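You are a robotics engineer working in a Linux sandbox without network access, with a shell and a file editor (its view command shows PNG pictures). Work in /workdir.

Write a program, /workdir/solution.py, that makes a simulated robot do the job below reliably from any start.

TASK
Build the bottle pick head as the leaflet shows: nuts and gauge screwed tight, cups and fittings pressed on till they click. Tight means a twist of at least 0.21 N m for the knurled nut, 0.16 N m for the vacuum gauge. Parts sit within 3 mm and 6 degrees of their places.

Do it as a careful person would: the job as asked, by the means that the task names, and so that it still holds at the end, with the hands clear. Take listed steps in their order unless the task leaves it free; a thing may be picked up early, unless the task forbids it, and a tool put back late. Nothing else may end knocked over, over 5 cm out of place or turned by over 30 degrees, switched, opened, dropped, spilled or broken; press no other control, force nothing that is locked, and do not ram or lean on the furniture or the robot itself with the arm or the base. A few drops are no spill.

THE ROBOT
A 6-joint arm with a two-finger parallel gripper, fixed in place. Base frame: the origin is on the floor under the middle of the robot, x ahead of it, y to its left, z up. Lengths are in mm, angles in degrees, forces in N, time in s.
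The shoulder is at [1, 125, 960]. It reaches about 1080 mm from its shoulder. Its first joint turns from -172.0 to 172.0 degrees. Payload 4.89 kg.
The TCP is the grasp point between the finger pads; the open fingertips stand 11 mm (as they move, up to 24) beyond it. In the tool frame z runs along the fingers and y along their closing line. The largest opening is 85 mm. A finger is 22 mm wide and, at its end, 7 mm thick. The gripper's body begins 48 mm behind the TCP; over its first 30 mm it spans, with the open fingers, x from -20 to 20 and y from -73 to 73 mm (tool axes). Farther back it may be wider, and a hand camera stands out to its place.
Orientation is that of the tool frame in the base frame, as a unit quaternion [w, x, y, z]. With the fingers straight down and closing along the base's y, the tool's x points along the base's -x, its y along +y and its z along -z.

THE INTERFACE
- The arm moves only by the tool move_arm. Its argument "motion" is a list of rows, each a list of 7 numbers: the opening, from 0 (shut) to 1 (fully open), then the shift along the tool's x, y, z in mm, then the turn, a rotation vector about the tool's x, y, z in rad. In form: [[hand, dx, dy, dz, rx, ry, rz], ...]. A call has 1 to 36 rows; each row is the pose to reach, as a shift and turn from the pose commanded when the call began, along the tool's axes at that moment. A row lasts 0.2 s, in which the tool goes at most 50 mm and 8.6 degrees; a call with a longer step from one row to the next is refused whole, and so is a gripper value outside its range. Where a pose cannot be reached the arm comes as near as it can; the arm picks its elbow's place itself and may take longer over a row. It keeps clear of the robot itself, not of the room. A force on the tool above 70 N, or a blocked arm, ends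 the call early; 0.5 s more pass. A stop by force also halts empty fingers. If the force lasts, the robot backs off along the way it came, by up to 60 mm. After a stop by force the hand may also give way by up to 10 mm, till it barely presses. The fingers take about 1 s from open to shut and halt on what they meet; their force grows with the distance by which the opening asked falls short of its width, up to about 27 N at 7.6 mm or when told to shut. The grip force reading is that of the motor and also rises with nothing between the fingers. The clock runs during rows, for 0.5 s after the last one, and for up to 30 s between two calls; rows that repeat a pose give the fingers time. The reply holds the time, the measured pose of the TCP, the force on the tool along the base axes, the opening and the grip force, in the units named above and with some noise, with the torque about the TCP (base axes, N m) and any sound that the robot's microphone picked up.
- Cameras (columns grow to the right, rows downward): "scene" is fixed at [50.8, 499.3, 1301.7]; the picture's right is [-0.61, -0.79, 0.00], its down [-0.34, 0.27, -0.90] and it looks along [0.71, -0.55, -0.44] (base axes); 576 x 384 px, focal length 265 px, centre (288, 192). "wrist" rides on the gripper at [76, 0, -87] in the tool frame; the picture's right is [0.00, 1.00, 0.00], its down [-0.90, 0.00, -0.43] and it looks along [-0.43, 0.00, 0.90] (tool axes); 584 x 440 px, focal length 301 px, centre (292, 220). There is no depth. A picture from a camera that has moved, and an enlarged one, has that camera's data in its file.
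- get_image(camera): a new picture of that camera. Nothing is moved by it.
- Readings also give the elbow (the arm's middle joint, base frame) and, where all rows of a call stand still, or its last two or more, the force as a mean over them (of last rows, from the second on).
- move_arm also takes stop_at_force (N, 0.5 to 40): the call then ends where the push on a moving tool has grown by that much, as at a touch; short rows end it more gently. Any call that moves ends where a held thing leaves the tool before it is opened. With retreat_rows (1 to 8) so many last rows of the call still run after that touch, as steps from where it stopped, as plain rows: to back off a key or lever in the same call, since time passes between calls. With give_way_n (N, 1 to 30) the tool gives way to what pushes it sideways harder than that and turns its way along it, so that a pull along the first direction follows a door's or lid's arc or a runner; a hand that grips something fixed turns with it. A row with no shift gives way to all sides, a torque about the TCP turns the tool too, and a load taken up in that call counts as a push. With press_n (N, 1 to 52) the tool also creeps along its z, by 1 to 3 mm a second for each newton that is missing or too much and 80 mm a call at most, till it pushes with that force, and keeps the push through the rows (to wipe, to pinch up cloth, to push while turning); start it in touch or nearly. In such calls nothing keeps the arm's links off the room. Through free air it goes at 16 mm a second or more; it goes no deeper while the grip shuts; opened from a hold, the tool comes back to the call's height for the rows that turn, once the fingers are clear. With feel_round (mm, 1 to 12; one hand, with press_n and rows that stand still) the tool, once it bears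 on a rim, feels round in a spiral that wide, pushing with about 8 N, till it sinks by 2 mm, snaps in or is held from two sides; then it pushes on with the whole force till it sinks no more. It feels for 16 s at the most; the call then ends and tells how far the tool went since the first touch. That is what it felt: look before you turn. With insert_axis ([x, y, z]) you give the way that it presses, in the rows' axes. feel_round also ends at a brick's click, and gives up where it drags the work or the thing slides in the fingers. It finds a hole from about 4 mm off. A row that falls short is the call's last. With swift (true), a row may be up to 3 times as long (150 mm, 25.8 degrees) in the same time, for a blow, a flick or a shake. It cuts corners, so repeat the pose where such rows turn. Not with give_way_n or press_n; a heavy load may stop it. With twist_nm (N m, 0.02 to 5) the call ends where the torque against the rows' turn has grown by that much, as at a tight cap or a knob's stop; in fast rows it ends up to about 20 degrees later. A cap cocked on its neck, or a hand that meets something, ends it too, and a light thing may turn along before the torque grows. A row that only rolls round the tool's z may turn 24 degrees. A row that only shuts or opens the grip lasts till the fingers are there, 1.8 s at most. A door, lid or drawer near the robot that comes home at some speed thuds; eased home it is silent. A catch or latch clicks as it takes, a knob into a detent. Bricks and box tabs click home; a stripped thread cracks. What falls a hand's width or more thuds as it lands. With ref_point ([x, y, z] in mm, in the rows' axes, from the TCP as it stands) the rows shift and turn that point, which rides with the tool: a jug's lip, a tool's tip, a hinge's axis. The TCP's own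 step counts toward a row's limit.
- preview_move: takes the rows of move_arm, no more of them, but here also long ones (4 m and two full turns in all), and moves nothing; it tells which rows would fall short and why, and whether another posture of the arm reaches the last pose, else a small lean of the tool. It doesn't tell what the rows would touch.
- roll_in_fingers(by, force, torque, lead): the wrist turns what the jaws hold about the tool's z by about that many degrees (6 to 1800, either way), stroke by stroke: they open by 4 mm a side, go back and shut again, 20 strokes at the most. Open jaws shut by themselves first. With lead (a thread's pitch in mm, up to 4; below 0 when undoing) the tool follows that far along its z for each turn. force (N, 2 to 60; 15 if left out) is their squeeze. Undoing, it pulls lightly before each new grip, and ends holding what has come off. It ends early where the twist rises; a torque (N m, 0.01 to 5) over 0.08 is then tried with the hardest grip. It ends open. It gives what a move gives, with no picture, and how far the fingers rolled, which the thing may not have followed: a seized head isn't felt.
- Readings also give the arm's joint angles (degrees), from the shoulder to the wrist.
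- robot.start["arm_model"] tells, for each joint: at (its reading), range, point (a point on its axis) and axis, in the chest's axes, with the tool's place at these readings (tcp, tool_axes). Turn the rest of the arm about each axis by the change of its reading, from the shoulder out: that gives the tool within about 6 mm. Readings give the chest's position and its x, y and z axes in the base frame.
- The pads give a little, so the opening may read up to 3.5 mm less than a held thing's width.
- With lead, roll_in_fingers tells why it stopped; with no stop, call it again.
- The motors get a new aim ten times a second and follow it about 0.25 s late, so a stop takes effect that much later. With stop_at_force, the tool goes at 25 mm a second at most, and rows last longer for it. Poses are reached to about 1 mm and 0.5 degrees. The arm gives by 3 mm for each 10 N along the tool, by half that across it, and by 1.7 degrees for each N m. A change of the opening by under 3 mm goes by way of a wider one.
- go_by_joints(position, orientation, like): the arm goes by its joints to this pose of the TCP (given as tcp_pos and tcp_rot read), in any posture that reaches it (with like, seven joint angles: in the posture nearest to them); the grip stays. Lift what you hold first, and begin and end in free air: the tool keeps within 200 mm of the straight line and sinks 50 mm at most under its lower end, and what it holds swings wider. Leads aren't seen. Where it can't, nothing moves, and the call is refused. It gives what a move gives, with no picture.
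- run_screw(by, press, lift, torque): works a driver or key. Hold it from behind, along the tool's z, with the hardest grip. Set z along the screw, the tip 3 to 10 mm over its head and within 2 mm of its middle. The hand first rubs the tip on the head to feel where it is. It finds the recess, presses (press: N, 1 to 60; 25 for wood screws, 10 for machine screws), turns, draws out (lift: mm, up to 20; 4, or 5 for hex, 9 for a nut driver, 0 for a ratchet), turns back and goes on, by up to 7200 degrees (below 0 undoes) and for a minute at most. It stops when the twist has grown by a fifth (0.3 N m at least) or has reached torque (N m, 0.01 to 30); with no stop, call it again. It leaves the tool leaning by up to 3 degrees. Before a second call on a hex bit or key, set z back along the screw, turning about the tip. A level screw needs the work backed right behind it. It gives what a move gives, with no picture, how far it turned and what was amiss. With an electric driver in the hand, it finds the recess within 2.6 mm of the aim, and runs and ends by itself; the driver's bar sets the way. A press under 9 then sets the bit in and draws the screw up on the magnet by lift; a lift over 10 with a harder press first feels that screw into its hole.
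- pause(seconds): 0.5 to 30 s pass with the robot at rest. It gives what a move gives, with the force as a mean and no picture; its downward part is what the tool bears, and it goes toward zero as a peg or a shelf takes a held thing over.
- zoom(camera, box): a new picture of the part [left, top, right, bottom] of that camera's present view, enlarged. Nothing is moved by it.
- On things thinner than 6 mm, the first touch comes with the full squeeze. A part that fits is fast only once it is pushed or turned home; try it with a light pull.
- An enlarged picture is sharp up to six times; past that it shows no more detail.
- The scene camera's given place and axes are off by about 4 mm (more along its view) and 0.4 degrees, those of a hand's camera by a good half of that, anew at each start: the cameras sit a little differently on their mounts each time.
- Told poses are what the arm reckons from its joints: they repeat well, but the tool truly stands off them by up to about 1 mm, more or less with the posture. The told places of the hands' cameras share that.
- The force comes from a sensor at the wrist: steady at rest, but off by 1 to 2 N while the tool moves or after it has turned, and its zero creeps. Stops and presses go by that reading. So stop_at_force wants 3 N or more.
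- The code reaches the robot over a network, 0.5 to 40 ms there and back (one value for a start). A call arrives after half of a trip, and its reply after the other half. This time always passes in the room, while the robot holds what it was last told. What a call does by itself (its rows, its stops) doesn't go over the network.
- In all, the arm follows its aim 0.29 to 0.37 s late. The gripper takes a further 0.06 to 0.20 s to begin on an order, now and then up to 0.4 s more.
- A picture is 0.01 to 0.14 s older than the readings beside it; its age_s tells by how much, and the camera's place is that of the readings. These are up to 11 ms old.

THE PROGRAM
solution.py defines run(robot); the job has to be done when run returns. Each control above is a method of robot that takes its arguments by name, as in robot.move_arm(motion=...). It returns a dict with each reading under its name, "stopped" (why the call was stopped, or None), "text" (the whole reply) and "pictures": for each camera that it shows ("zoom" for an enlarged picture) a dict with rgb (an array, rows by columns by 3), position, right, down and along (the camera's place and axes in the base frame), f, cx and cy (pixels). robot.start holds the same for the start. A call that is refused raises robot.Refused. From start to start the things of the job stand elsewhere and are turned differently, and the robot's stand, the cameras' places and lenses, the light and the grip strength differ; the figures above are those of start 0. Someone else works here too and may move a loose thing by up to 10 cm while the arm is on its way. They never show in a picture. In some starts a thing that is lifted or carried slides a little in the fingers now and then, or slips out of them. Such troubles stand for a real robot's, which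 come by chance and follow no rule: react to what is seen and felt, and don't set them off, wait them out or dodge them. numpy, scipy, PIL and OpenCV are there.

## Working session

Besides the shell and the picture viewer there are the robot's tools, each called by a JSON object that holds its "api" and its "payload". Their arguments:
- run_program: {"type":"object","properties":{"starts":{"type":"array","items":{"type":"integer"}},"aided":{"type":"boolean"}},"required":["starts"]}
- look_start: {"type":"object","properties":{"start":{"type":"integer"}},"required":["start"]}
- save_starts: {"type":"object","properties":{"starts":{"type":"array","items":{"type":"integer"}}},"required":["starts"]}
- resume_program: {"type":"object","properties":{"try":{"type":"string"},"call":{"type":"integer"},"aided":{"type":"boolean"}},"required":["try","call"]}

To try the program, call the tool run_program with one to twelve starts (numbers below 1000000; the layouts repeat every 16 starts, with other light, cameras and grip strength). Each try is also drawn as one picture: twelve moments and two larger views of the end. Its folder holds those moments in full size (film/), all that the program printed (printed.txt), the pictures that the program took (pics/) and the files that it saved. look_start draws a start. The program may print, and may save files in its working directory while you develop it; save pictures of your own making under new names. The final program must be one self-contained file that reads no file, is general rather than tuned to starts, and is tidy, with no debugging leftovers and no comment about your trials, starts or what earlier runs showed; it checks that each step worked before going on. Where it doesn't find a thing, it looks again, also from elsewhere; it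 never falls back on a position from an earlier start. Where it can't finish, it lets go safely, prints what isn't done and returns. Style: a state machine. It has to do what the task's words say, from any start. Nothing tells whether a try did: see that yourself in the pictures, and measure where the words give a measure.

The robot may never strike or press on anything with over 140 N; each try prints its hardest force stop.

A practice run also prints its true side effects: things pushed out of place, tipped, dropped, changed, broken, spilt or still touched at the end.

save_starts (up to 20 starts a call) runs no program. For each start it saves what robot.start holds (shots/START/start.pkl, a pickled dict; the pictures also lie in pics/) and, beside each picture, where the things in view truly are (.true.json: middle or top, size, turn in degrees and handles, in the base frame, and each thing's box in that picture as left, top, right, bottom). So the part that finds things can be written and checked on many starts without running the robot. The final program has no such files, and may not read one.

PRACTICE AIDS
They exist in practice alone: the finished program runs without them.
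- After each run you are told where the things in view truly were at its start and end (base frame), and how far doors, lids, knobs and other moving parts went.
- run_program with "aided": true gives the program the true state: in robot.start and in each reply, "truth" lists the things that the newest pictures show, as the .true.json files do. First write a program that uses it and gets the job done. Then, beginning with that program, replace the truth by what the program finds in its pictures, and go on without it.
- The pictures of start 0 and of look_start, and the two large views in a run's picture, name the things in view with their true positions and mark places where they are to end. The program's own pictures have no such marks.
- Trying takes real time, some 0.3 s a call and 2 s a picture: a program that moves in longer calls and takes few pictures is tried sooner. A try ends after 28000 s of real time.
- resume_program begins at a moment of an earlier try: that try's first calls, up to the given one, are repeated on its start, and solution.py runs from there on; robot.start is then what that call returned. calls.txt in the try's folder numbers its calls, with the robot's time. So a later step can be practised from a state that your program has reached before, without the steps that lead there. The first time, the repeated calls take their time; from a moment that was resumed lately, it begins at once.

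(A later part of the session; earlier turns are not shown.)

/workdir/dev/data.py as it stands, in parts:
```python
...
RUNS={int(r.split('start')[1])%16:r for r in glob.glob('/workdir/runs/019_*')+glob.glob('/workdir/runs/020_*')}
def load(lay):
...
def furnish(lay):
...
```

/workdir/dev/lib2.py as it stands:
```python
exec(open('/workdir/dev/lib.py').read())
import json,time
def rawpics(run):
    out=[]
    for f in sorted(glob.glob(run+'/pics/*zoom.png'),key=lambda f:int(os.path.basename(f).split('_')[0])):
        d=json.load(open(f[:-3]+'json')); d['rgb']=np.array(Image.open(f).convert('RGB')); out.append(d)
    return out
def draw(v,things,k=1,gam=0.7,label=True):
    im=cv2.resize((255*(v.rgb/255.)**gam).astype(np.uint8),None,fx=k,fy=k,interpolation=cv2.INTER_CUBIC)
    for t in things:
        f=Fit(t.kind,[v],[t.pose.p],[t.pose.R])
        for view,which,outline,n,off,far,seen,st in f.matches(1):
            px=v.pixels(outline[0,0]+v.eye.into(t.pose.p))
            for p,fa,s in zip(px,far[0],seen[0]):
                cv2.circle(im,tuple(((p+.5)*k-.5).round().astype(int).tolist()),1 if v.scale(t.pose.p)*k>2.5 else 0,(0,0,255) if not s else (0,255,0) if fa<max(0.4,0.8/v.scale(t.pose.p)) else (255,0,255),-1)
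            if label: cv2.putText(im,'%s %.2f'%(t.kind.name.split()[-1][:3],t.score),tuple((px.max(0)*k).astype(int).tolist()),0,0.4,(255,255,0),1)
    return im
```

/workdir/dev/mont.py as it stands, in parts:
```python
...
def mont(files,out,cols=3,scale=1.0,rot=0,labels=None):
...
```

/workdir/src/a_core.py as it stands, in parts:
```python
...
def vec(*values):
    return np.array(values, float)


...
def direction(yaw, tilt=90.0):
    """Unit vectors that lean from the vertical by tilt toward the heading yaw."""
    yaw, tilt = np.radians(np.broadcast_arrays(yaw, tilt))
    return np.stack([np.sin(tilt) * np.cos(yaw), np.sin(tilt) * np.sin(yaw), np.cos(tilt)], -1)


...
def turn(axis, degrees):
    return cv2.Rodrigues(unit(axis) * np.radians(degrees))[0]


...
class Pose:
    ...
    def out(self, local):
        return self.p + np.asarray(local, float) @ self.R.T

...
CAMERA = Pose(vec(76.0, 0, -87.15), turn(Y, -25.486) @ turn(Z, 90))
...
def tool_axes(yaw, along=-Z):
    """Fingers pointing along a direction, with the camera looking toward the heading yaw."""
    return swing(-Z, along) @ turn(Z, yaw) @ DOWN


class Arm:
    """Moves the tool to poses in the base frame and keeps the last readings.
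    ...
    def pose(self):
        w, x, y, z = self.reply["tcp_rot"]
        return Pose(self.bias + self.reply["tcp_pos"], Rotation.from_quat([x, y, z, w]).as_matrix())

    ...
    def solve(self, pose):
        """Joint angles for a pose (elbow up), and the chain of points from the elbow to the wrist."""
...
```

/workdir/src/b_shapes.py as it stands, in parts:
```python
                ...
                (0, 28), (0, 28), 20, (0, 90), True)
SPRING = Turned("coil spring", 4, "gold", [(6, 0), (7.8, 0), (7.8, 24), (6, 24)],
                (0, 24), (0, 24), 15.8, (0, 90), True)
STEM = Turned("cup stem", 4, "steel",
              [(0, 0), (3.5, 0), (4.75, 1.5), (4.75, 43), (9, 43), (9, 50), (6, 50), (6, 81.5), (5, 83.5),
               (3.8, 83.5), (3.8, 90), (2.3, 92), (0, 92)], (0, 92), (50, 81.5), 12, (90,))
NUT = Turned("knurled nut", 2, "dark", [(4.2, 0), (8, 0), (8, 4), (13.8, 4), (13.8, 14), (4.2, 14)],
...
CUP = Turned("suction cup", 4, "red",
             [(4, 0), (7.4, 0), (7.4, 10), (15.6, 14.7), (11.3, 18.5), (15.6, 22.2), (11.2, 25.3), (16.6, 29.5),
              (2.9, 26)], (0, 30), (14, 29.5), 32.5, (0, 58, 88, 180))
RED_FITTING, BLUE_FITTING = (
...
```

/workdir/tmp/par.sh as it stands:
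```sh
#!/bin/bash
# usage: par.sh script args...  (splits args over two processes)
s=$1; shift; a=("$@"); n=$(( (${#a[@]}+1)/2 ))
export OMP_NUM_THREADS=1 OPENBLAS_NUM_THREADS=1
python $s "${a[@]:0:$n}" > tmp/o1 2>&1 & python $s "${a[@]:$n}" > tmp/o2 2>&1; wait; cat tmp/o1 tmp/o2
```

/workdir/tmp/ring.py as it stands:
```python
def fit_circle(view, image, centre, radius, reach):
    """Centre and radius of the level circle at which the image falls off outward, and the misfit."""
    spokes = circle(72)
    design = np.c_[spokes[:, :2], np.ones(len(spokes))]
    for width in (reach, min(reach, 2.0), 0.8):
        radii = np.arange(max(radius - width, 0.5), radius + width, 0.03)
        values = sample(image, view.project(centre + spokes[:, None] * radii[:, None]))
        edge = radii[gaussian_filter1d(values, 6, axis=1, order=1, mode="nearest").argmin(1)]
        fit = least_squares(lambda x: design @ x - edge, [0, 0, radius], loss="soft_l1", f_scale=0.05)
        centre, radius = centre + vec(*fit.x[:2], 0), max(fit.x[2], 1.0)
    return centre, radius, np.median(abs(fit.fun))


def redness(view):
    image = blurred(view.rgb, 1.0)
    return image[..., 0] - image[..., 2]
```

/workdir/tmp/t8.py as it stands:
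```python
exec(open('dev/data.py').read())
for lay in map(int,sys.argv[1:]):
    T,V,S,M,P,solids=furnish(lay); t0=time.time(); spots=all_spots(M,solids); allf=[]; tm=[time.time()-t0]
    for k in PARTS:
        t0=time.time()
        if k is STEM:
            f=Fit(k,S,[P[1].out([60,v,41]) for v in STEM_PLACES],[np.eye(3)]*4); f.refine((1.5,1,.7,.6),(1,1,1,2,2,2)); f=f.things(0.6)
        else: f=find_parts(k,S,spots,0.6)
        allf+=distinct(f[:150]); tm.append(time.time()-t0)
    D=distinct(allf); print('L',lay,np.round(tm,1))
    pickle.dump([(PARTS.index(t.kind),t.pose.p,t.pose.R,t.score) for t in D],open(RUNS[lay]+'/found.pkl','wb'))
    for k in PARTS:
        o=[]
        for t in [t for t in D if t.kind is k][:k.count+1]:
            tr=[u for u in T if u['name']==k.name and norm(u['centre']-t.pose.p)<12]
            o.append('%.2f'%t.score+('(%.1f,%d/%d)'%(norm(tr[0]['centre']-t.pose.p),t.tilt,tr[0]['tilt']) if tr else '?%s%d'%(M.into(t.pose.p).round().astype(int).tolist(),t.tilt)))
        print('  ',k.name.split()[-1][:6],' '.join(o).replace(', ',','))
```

```bash
cd /workdir && python - <<'E'
s=open('src/b_shapes.py').read()
s=s.replace("[(6, 0), (7.8, 0), (7.8, 24), (6, 24)],\n                (0, 24), (0, 24), 15.8","[(6.1, 0), (7.4, 0), (7.4, 23), (6.1, 23)],\n                (0, 23), (0, 23), 15.8")
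s=s.replace("""[(4, 0), (7.4, 0), (7.4, 10), (15.6, 14.7), (11.3, 18.5), (15.6, 22.2), (11.2, 25.3), (16.6, 29.5),
              (2.9, 26)], (0, 30), (14, 29.5), 32.5,""","""[(4, 0), (7.4, 0), (7.4, 10), (16, 13.6), (16, 15), (11, 18.2), (16, 21.1), (16, 22.6), (11, 25),
              (17, 29.5), (2.9, 25.4)], (0, 30), (13.6, 29.5), 33,""")
s=s.replace("(4.75, 43), (9, 43), (9, 50), (6, 50), (6, 81.5), (5, 83.5),\n               (3.8, 83.5)","(4.75, 43.5), (9, 43.5), (9, 50), (6, 50), (6, 81.5), (5, 84),\n               (3.8, 84)")
open('src/b_shapes.py','w').write(s)
E
sed -n 1,3p runs/020_start58/calls.txt | cut -c1-400; grep -n -i "short\|body" runs/020_start58/calls.txt | cut -c1-300 | head -3; cat dev/mech_head.py; cat dev/ex9.py dev/ex10.py; python - <<'E'
exec(open('dev/lib.py').read())
st=pickle.load(open('shots/10/start.pkl','rb')); print({k:v for k,v in st.items() if k not in('pictures','text','truth')})
class R: start=st
a=Arm(R)
M=Pose(vec(438.75,-436.6,792.5),turn(Z,-45))
for u,v,y,s in [(-70,-450,0,24)]:
    target=M.out([u,v,-52]); yaw=-45+y
    Rr=tool_axes(yaw,direction(yaw,180-s+12)); pose=Pose(target-440*direction(yaw,180-s)-Rr@CAMERA.p,Rr); print(pose.p,a.solve(pose))
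for i in range(20):
    st=pickle.load(open('shots/%d/start.pkl'%i,'rb')); print(i,st['pictures']['scene']['position'],st['tcp_pos'],end=' | ')
E
```

```text
1 1.3 s move_arm
2 2.9 s move_arm
3 2.9 s zoom

import pickle
np.set_printoptions(suppress=True,linewidth=200,precision=2)
STD={'t','tcp_pos','tcp_rot','wrist_force','wrist_torque','grip_width','grasp_force','joint angles','elbow',"joints allow a turn about the tool's z of",'chest position','chest axes'}
def say(tag,r):
    extra=[l for l in r['text'].split('\n') if l.split(':')[0] not in STD]
    if tag in ('grip','open'): return
    print(tag,r['t'],r['tcp_pos'],'F',r['wrist_force'],'Tz',r['wrist_torque'][2],'w',r['grip_width'],'|',[e[:24] if 'changed by as much' in e else e.split('; the commanded')[0] for e in extra if not e.startswith('mean f')])
def calib(arm,eye,rings):
    obs=[]
    for i,L in ((0,[(0,0,70),(-110,0,70),(0,0,170),(0,-25,80)]),(1,[(0,20,80),(110,0,70),(0,0,70)])):
        for roll,tilt,h in L:
            R=turn(Z,roll)@turn(Y,tilt)@DOWN
            arm.move(Pose(rings[i]-R[:,2]*h,R),settle=3)
            for j in (0,1):
                if j!=i and h<100: continue
                v=eye.close_up(rings[j],60)
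                c,r,e=fit_circle(v,redness(v)*(2*j-1),rings[j],13.9,6)
                obs.append((j,v,v.project(c)))
    def res(x):
        o=[]
        for j,v,uv in obs:
            v.remount(x[:6]); P=x[6+3*j:9+3*j]
            o.append((v.project(P)-uv)/v.f*180)
        return np.r_[np.ravel(o),x[:3]*0.03,x[3:6]*0.4]
    x=least_squares(res,np.r_[np.zeros(6),rings[0],rings[1]]).x
    print('cal',x,res(x)[:-6].std())
    eye.mount=x[:6]
    b,r=x[6:9],x[9:12]
    return Pose((b+r)/2,turn(Z,heading(b-r)-90))
PICS=[]
def pick(arm,eye,xy,zb,dia,tip,yaw=0,extra=14):
    R=turn(Z,yaw)@DOWN
    arm.opening=dia+extra
    P=Pose(vec(*xy,zb+tip+fingertip(dia)),R)
    arm.move(Pose(vec(*arm.aim.p[:2],930),arm.aim.R),settle=0)
    arm.move(Pose(vec(*xy,930),R),settle=0); arm.move(P.shifted(Z*35))
    PICS.append(('pre',dia,eye.close_up(vec(*xy,zb+tip),70)))
    r=arm.move(P,step=5,stop_at_force=6)
    if r['stopped']: say('DESC',r)
    say('gripped',arm.grip(0))
    say('lift',arm.move(P.shifted(Z*30),step=6,settle=0))
    say('up',arm.move(Pose(vec(*xy,960),R)))
    return tip+fingertip(dia)
def hover(arm,eye,T,L,yaw=0,up=4):
    R=turn(Z,yaw)@DOWN
    arm.move(Pose(vec(*T[:2],960),R),settle=0)
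    arm.move(Pose(T+Z*(L+30),R))
    PICS.append(('hand',L,eye.close_up(arm.pose.out([0,0,max(L-15,15)]),70)))
    g=Pose(T+Z*(L+up),R); arm.move(g,step=10); arm.trim(g)
    print('  hover err',arm.pose.p-g.p,'contact z',(T[2]+L).round(1))
    return g
def leave(arm,eye,dia,T):
    say('open',arm.grip(dia+12))
    arm.move(arm.aim.shifted(Z*50),step=10)
    PICS.append(('after',0,eye.close_up(T+Z*10,80)))
def truth(robot,T):
    r=robot.get_image(camera='wrist')
    for t in r.get('truth',[]):
        if norm(vec(*t['centre'][:2])-T[:2])<15 and abs(t['centre'][2]-T[2])<32: print('    TRUE',t['name'],t['centre'],t['tilt'],t['yaw'])

def insert(arm,tag,g,depth,press,feel=2):
    r=arm.move(g.shifted(-Z*(depth+4+3)),step=1.5,stop_at_force=4,settle=0); say(tag+' touch',r)
    r=arm.follow([arm.aim]*5,press_n=press,feel_round=feel); arm.aim=arm.pose; say(tag+' feel',r)
    print('   depth',round(g.p[2]-4-arm.pose.p[2],1),'of',depth)
def bring(arm,xy,z,dia,to,yaw,tilt=-15):
    R=turn(Z,yaw)@turn(Y,tilt)@DOWN; arm.opening=dia+16
    arm.move(Pose(vec(*arm.aim.p[:2],930),arm.aim.R),settle=0)
    C=vec(*xy,z); P=Pose(C-R[:,2]*16,R)
    arm.move(P.shifted(Z*160)); arm.move(P.shifted(Z*30)); arm.move(P,step=5,stop_at_force=6); arm.grip(0); arm.move(P.shifted(Z*160))
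    Q=P.shifted(vec(*to,z)-C); arm.move(Q.shifted(Z*160)); arm.move(Q.shifted(Z*5)); arm.move(Q.shifted(-Z*3),step=1,stop_at_force=3); arm.grip(dia+16); arm.move(Q.shifted(Z*50),step=10)
def dump():
    pickle.dump([(a,b,v.__dict__|dict(told=v.told.__dict__,tool=v.tool.__dict__,eye=v.eye.__dict__)) for a,b,v in PICS],open('pics.pkl','wb'))

def push(arm,tag,T,z0,forces=(8,14,20,28,36)):
    for f in forces:
        r=arm.follow([arm.aim]*6,press_n=f); arm.aim=arm.pose; say(tag+' press %d'%f,r); print('   depth',round(z0-arm.pose.p[2],1)); truth(arm.robot,T)
        if 'click' in r['text']: print(r['text'],[k for k in r if k not in STD]); break
def run(robot):
    arm,eye,M=resume(robot)
    try:
        for xy,v,tip in (((600.5,-192),78,10),((681.2,-301),26,13)):
            L=pick(arm,eye,xy,740.6,33,tip,90); print('w',arm.width)
            T=M.out([50,v,70]); g=hover(arm,eye,T,L,90)
            r=arm.move(g.shifted(-Z*(9+4+3)),step=1,stop_at_force=4,settle=0); say('cup touch',r); print('depth',g.p[2]-4-arm.pose.p[2]); truth(robot,T)
            push(arm,'cup',T,g.p[2]-4)
            leave(arm,eye,33,T); truth(robot,T)
        L=pick(arm,eye,(600.3,380),740.6,17,22,0); print('w',arm.width)
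        T=M.out([0,85,0]); g=hover(arm,eye,T,L,0)
        r=arm.move(g.shifted(-Z*(11+4+3)),step=1,stop_at_force=4,settle=0); say('fit touch',r); print('depth',g.p[2]-4-arm.pose.p[2]); truth(robot,T)
        push(arm,'fit',T,g.p[2]-4)
        leave(arm,eye,17,T); truth(robot,T)
        L=pick(arm,eye,(586.5,-59.5),740.6,40,26,0); print('w',arm.width)
        T=M.out([0,0,0]); g=hover(arm,eye,T,L,0)
        r=arm.move(g.shifted(-Z*(8+4+3)),step=1,stop_at_force=4,settle=0); say('gauge touch',r); print('depth',g.p[2]-4-arm.pose.p[2]); truth(robot,T)
        arm.rest()
    finally:
        dump()

def run(robot):
    arm,eye,M=resume(robot)
    def look():
        PICS.append(('g',0,eye.close_up(T+Z*33,110)))
    try:
        for xy,v,tip in (((600.5,-192),-26,10),((681.2,-301),26,13)):
            L=pick(arm,eye,xy,740.6,33,tip,90); print('w',arm.width)
            T=M.out([50,v,70]); g=hover(arm,eye,T,L,90)
            r=arm.follow([arm.aim]*5,press_n=12,feel_round=2); arm.aim=arm.pose; say('cup',r); print('depth',g.p[2]-4-arm.pose.p[2],[k for k in r if k not in STD]); truth(robot,T)
            leave(arm,eye,33,T); truth(robot,T)
        PICS.clear()
        L=pick(arm,eye,(586.5,-59.5),740.6,40,26,0); print('w',arm.width)
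        T=M.out([0,0,0]); g=hover(arm,eye,T,L,0)
        r=arm.follow([arm.aim]*5,press_n=6,feel_round=2); arm.aim=arm.pose; say('gauge',r); print('depth',g.p[2]-4-arm.pose.p[2])
        look()
        arm.grip(48); look(); arm.move(Pose(arm.aim.p,turn(Z,25)@DOWN)); look()
        for k in range(40):
            r=arm.take(robot.roll_in_fingers(by=50,force=15,torque=0.22,lead=1.0))
            if k<2 or r['stopped']: say('roll %d'%k,r); print(heading(-arm.pose.R[:,0]),angle(arm.pose.R[:,2],-Z)); look()
            if r['stopped']: break
            arm.opening=48
            arm.move(Pose(arm.aim.p,turn(Z,25)@DOWN),turn_step=8)
        print('depth',g.p[2]-4-arm.pose.p[2])
        arm.rest()
    finally:
        dump()
{'stopped': None, 't': 0.0, 'tcp_pos': [330.9, -302.8, 1054.7], 'tcp_rot': [0.001, -0.001, 1.0, -0.001], 'wrist_force': [0.0, 0.0, 0.0], 'wrist_torque': [0.0, 0.0, 0.0], 'grip_width': 85.2, 'grasp_force': 0.2, 'joint angles': [-67.5, -13.8, 0.0, 115.0, 101.3, 90.0, -67.5], 'elbow': [27.8, 96.0, 1372.8], 'chest position': [0.1, 0.0, 960.0], 'chest axes': [[1.0, 0.0004, 0.0], [-0.0004, 1.0, 0.0], [0.0, 0.0, 1.0]], 'arm_model': {'at': [-67.47, -13.82, 0.0, 115.04, 101.34, 89.99, -67.55], 'range': [[-170.0, 170.0], [-95.0, 112.0], [0.0, 0.0], [2.0, 164.0], [-66.0, 273.0], [-170.0, 170.0], [-175.0, 175.0]], 'point': [[60.0, 0.0, 0.0], [187.5, 52.9, 0.0], [187.5, 52.9, 0.0], [27.6, 96.4, 412.7], [174.9, -258.7, 336.4], [292.2, -210.1, 336.4], [330.6, -302.6, 236.6]], 'axis': [[0.0, 0.0, 1.0], [0.9237, 0.3831, 0.0], [0.0, 0.0, 0.0], [0.9237, 0.3831, 0.0], [-0.9237, -0.3831, 0.0], [-0.3831, 0.9237, -0.0021], [0.0009, -0.0019, -1.0]], 'slides': [False, False, False, False, False, False, False], 'tcp': [330.7, -302.9, 94.6], 'tool_axes': [[-1.0, -0.0014, -0.0009], [-0.0014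, 1.0, -0.0019], [0.0009, -0.0019, -1.0]]}}
[   9.89 -644.13 1073.02] (array([-110.62,   15.58,   84.44,  105.03,   79.08,  -65.14]), array([[  19.91, -106.81, 1369.39],
       [-109.5 , -470.56, 1301.18],
       [   9.36, -515.29, 1301.18],
       [ -25.72, -608.52, 1309.92]]))
0 [  50.8  499.3 1301.7] [481.6, 345.9, 1095.8] | 1 [ 220.7  649.7 1301.3] [590.1, 122.1, 1079.8] | 2 [ 399.6  649.8 1461.1] [-96.1, 474.9, 1058.6] | 3 [ 220.2  498.9 1301.9] [480.5, -418.6, 1107.1] | 4 [ 400.  -499.2 1461.3] [378.8, 475.0, 1076.1] | 5 [ 220.7  499.6 1461.3] [560.5, 15.7, 1086.0] | 6 [ 220.6 -499.4 1461.3] [555.6, 75.2, 1092.6] | 7 [ 220.2  649.6 1461.1] [532.6, 98.9, 1068.8] | 8 [ 400.   649.2 1301.3] [552.1, 98.9, 1039.8] | 9 [ 400.8  649.5 1301.4] [556.4, 67.8, 1064.6] | 10 [  50.6 -500.6 1461.3] [330.9, -302.8, 1054.7] | 11 [ 399.7  499.2 1461.4] [259.1, -409.9, 1096.0] | 12 [ 400.4  499.5 1461.2] [493.5, -325.4, 1037.3] | 13 [ 400.9  649.5 1301.5] [534.6, 168.1, 1099.5] | 14 [ 400.4  649.2 1461.3] [437.5, -322.2, 1048.1] | 15 [ 400.3  499.4 1461.2] [536.2, -6.4, 1113.3] | 16 [ 220.8  649.8 1461.4] [528.5, -46.6, 1020.3] | 17 [  50.8  500.3 1461.4] [603.9, 65.2, 1087.0] | Traceback (most recent call last):
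  File "<stdin>", line 10, in <module>
FileNotFoundError: [Errno 2] No such file or directory: 'shots/18/start.pkl'
```

```bash
cd /workdir && ls runs/020_start58/film | head -20; python - <<'E'
exec(open('dev/data.py').read())
for l in sorted(RUNS):
    print(l,json.load(open(RUNS[l]+'/pics/000_scene.json'))['position'],np.load(RUNS[l]+'/x.npy')[6:8].round(),end=' | ')
fs=[sorted(glob.glob(RUNS[l]+'/film/*'))[k] for l,k in ((10,1),(10,2),(7,3),(0,3))]
print(Image.open(fs[0]).size)
mont(fs,'tmp/m.png',2)
E
```

```text
00_0s.png
01_12s.png
02_36s.png
03_48s.png
04_66s.png
05_77s.png
06_102s.png
07_118s.png
08_143s.png
09_160s.png
10_190s.png
11_207s.png
0 [50.6, 649.3, 1461.4] [721. 236.] | 1 [220.8, 649.9, 1301.3] [590. 428.] | 2 [50.7, 500.2, 1301.2] [271. 676.] | 3 [220.0, 499.1, 1461.4] [ 521. -215.] | 4 [400.7, 649.5, 1461.4] [671. 135.] | 5 [399.9, 649.6, 1461.1] [621. 285.] | 6 [50.5, -499.2, 1461.4] [669. 235.] | 7 [399.7, 500.0, 1461.0] [450. 570.] | 8 [400.6, 649.4, 1461.4] [720. 136.] | 10 [50.8, -499.8, 1301.3] [ 499. -376.] | 11 [399.6, 649.2, 1461.4] [ 621. -214.] | 12 [220.7, -498.9, 1461.2] [670. 234.] | 13 [400.4, 499.4, 1461.2] [719. 184.] | 15 [400.1, 649.2, 1301.3] [620. 234.] | (640, 400)
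```

View /workdir/tmp/m.png

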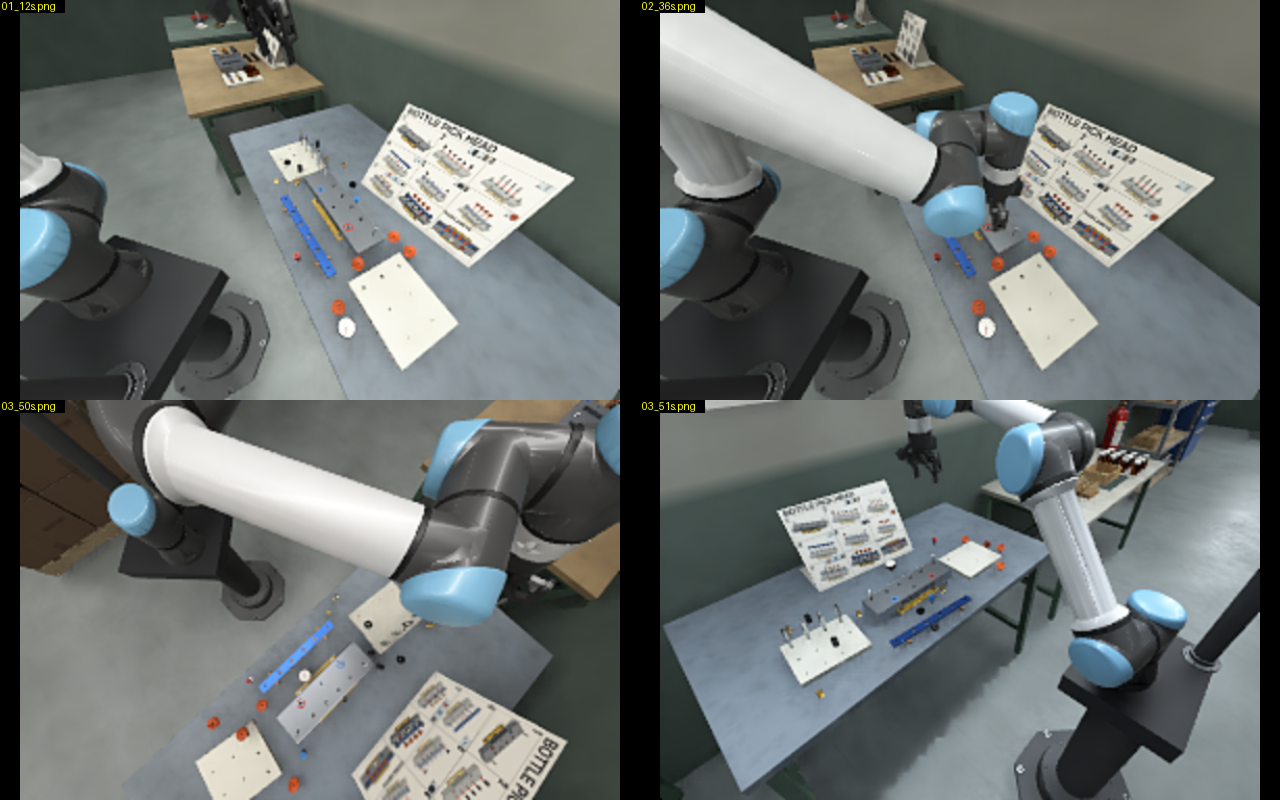

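```bash
cd /workdir && grep -h -o "[^'\"]*the commanded[^'\"]*" runs/0{07,08,09,10,11,12,13,14,15,16,17,18}*/printed.txt 2>/dev/null | sed 's/[-0-9.]\+/N/g' | sort | uniq -c | sort -rn | head -8; cut -c1-330 runs/018_start0/printed.txt | head -30; grep -h "fit " runs/016_start0/printed.txt runs/015_start0/printed.txt| cut -c1-250 | head
```

```text
      6 stopped in row N: the force on the tool changed by as much as was asked; the commanded pose now lies on the row
      6 stopped in row N: it sank and bears again, or is held from two sides; the commanded pose is now the measured one
      3 spring N [N, N, N] F [N, N, N] T [N, N, N] w N | stopped in row N: the force on the tool changed by as much as was asked; the commanded pose now lies on the row
      2 sleeve N [N, N, N] F [N, N, N] T [N, N, N] w N | stopped in row N: the force on the tool changed by as much as was asked; the commanded pose now lies on the row
      1 set N [N, N, N] F [N, N, N] T [N, N, N] w N | stopped in row N: the force on the tool changed by as much as was asked; the commanded pose now lies on the row
gripped 1037.8 [601.2, -193.8, 774.1] F [0.1, -0.1, -0.2] Tz -0.02 w 32.0 | []
lift 1039.5 [601.2, -193.6, 804.0] F [-0.1, 0.1, 0.0] Tz -0.03 w 32.0 | []
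up 1041.7 [600.7, -193.3, 959.9] F [0.0, -0.2, -0.3] Tz -0.03 w 32.0 | []
w 32.0
  hover err [ 0.22 -0.11 -0.18] contact z 896.1
cup 1051.6 [770.5, 123.9, 887.1] F [-0.7, -0.3, 0.5] Tz -0.02 w 32.0 | ['the tool went since the first touch: [0.1, -0.2, -0.8]', 'heard: snap', 'stopped in row 5: it sank and bears again, or is held from two sides']
depth 8.877044403180548 ['stopped', 'text', 'mean force', 'the tool went since the first touch', 'heard', 'stopped in row 5', 'truth', 'pictures']
    TRUE suction cup [771.0, 124.0, 868.0] 0 -9.0
    TRUE suction cup [770.0, 124.0, 868.0] 0 -9.0
gripped 1066.7 [681.5, -301.6, 776.8] F [-0.7, -0.3, 0.8] Tz -0.01 w 32.3 | []
lift 1068.4 [681.8, -301.6, 806.7] F [-0.3, 0.2, -0.5] Tz -0.03 w 32.3 | []
up 1070.7 [681.5, -301.6, 959.4] F [0.0, -0.4, -0.3] Tz -0.02 w 32.3 | []
w 32.3
  hover err [-0.36 -0.71  0.62] contact z 899.1
cup 1088.7 [769.8, 176.4, 889.6] F [0.0, 0.7, 0.3] Tz -0.01 w 32.3 | ['the tool went since the first touch: [0.0, 0.0, -0.7]', 'heard: snap', 'stopped in row 5: it sank and bears again, or is held from two sides']
depth 9.377044403180548 ['stopped', 'text', 'mean force', 'the tool went since the first touch', 'heard', 'stopped in row 5', 'truth', 'pictures']
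    TRUE suction cup [770.0, 176.0, 868.0] 1 73.0
    TRUE suction cup [770.0, 176.0, 868.0] 0 73.0
gripped 1103.3 [586.5, -60.5, 788.9] F [0.2, 0.1, 0.1] Tz 0.0 w 39.4 | []
lift 1105.0 [586.5, -60.7, 818.5] F [-0.4, 0.1, -1.2] Tz -0.02 w 39.4 | []
up 1107.0 [586.0, -60.4, 959.3] F [-0.1, 0.2, -1.7] Tz -0.03 w 39.4 | []
w 39.4
  hover err [ 0.33 -0.19  0.06] contact z 841.3
gauge 1124.9 [720.0, 150.3, 836.5] F [0.6, 1.0, 0.2] Tz 0.01 w 39.4 | ['the tool went since the first touch: [-0.1, 0.0, 0.0]', 'stopped in row 5: it sank and bears again, or is held from two sides']
depth 4.64318837606902
roll 0 1134.7 [720.1, 150.3, 836.6] F [-0.2, -0.2, 0.0] Tz -0.02 w 58.5 | ['fingers rolled: 50.0', 'strokes: 1']
-25.181925601908407 0.1145857916865286
roll 1 1143.7 [720.2, 150.2, 836.8] F [-0.7, 0.2, -0.2] Tz -0.01 w 58.5 | ['fingers rolled: 50.0', 'strokes: 1']
-25.07014384415155 0.22922121014215677
roll 28 1391.7 [720.0, 150.3, 834.9] F [0.5, 0.9, -0.4] Tz -0.02 w 58.8 | ['fingers rolled: 29.0', 'strokes: 2', 'stopped: the twist at the wrist rose to the torque asked for']
fit touch 1151.3 [719.8, 234.9, 834.8] F [0.5, 0.7, -1.4] Tz 0.0 w 16.7 | ['stopped in row 11: the f']
fit press 8 1153.2 [720.0, 235.6, 832.5] F [-2.7, -0.1, 6.9] Tz 0.0 w 16.7 | []
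fit press 14 1155.1 [719.8, 235.7, 827.6] F [-2.8, -0.6, 10.1] Tz 0.02 w 16.7 | ['heard: snap']
fit press 20 1157.0 [719.8, 235.6, 827.5] F [-4.8, -0.8, 18.1] Tz 0.02 w 16.7 | []
fit press 28 1158.9 [720.6, 235.7, 824.2] F [-7.1, -1.0, 25.8] Tz -0.04 w 16.7 | []
fit press 36 1160.8 [721.0, 235.2, 820.1] F [-6.8, -1.7, 36.7] Tz 0.0 w 16.7 | []
```

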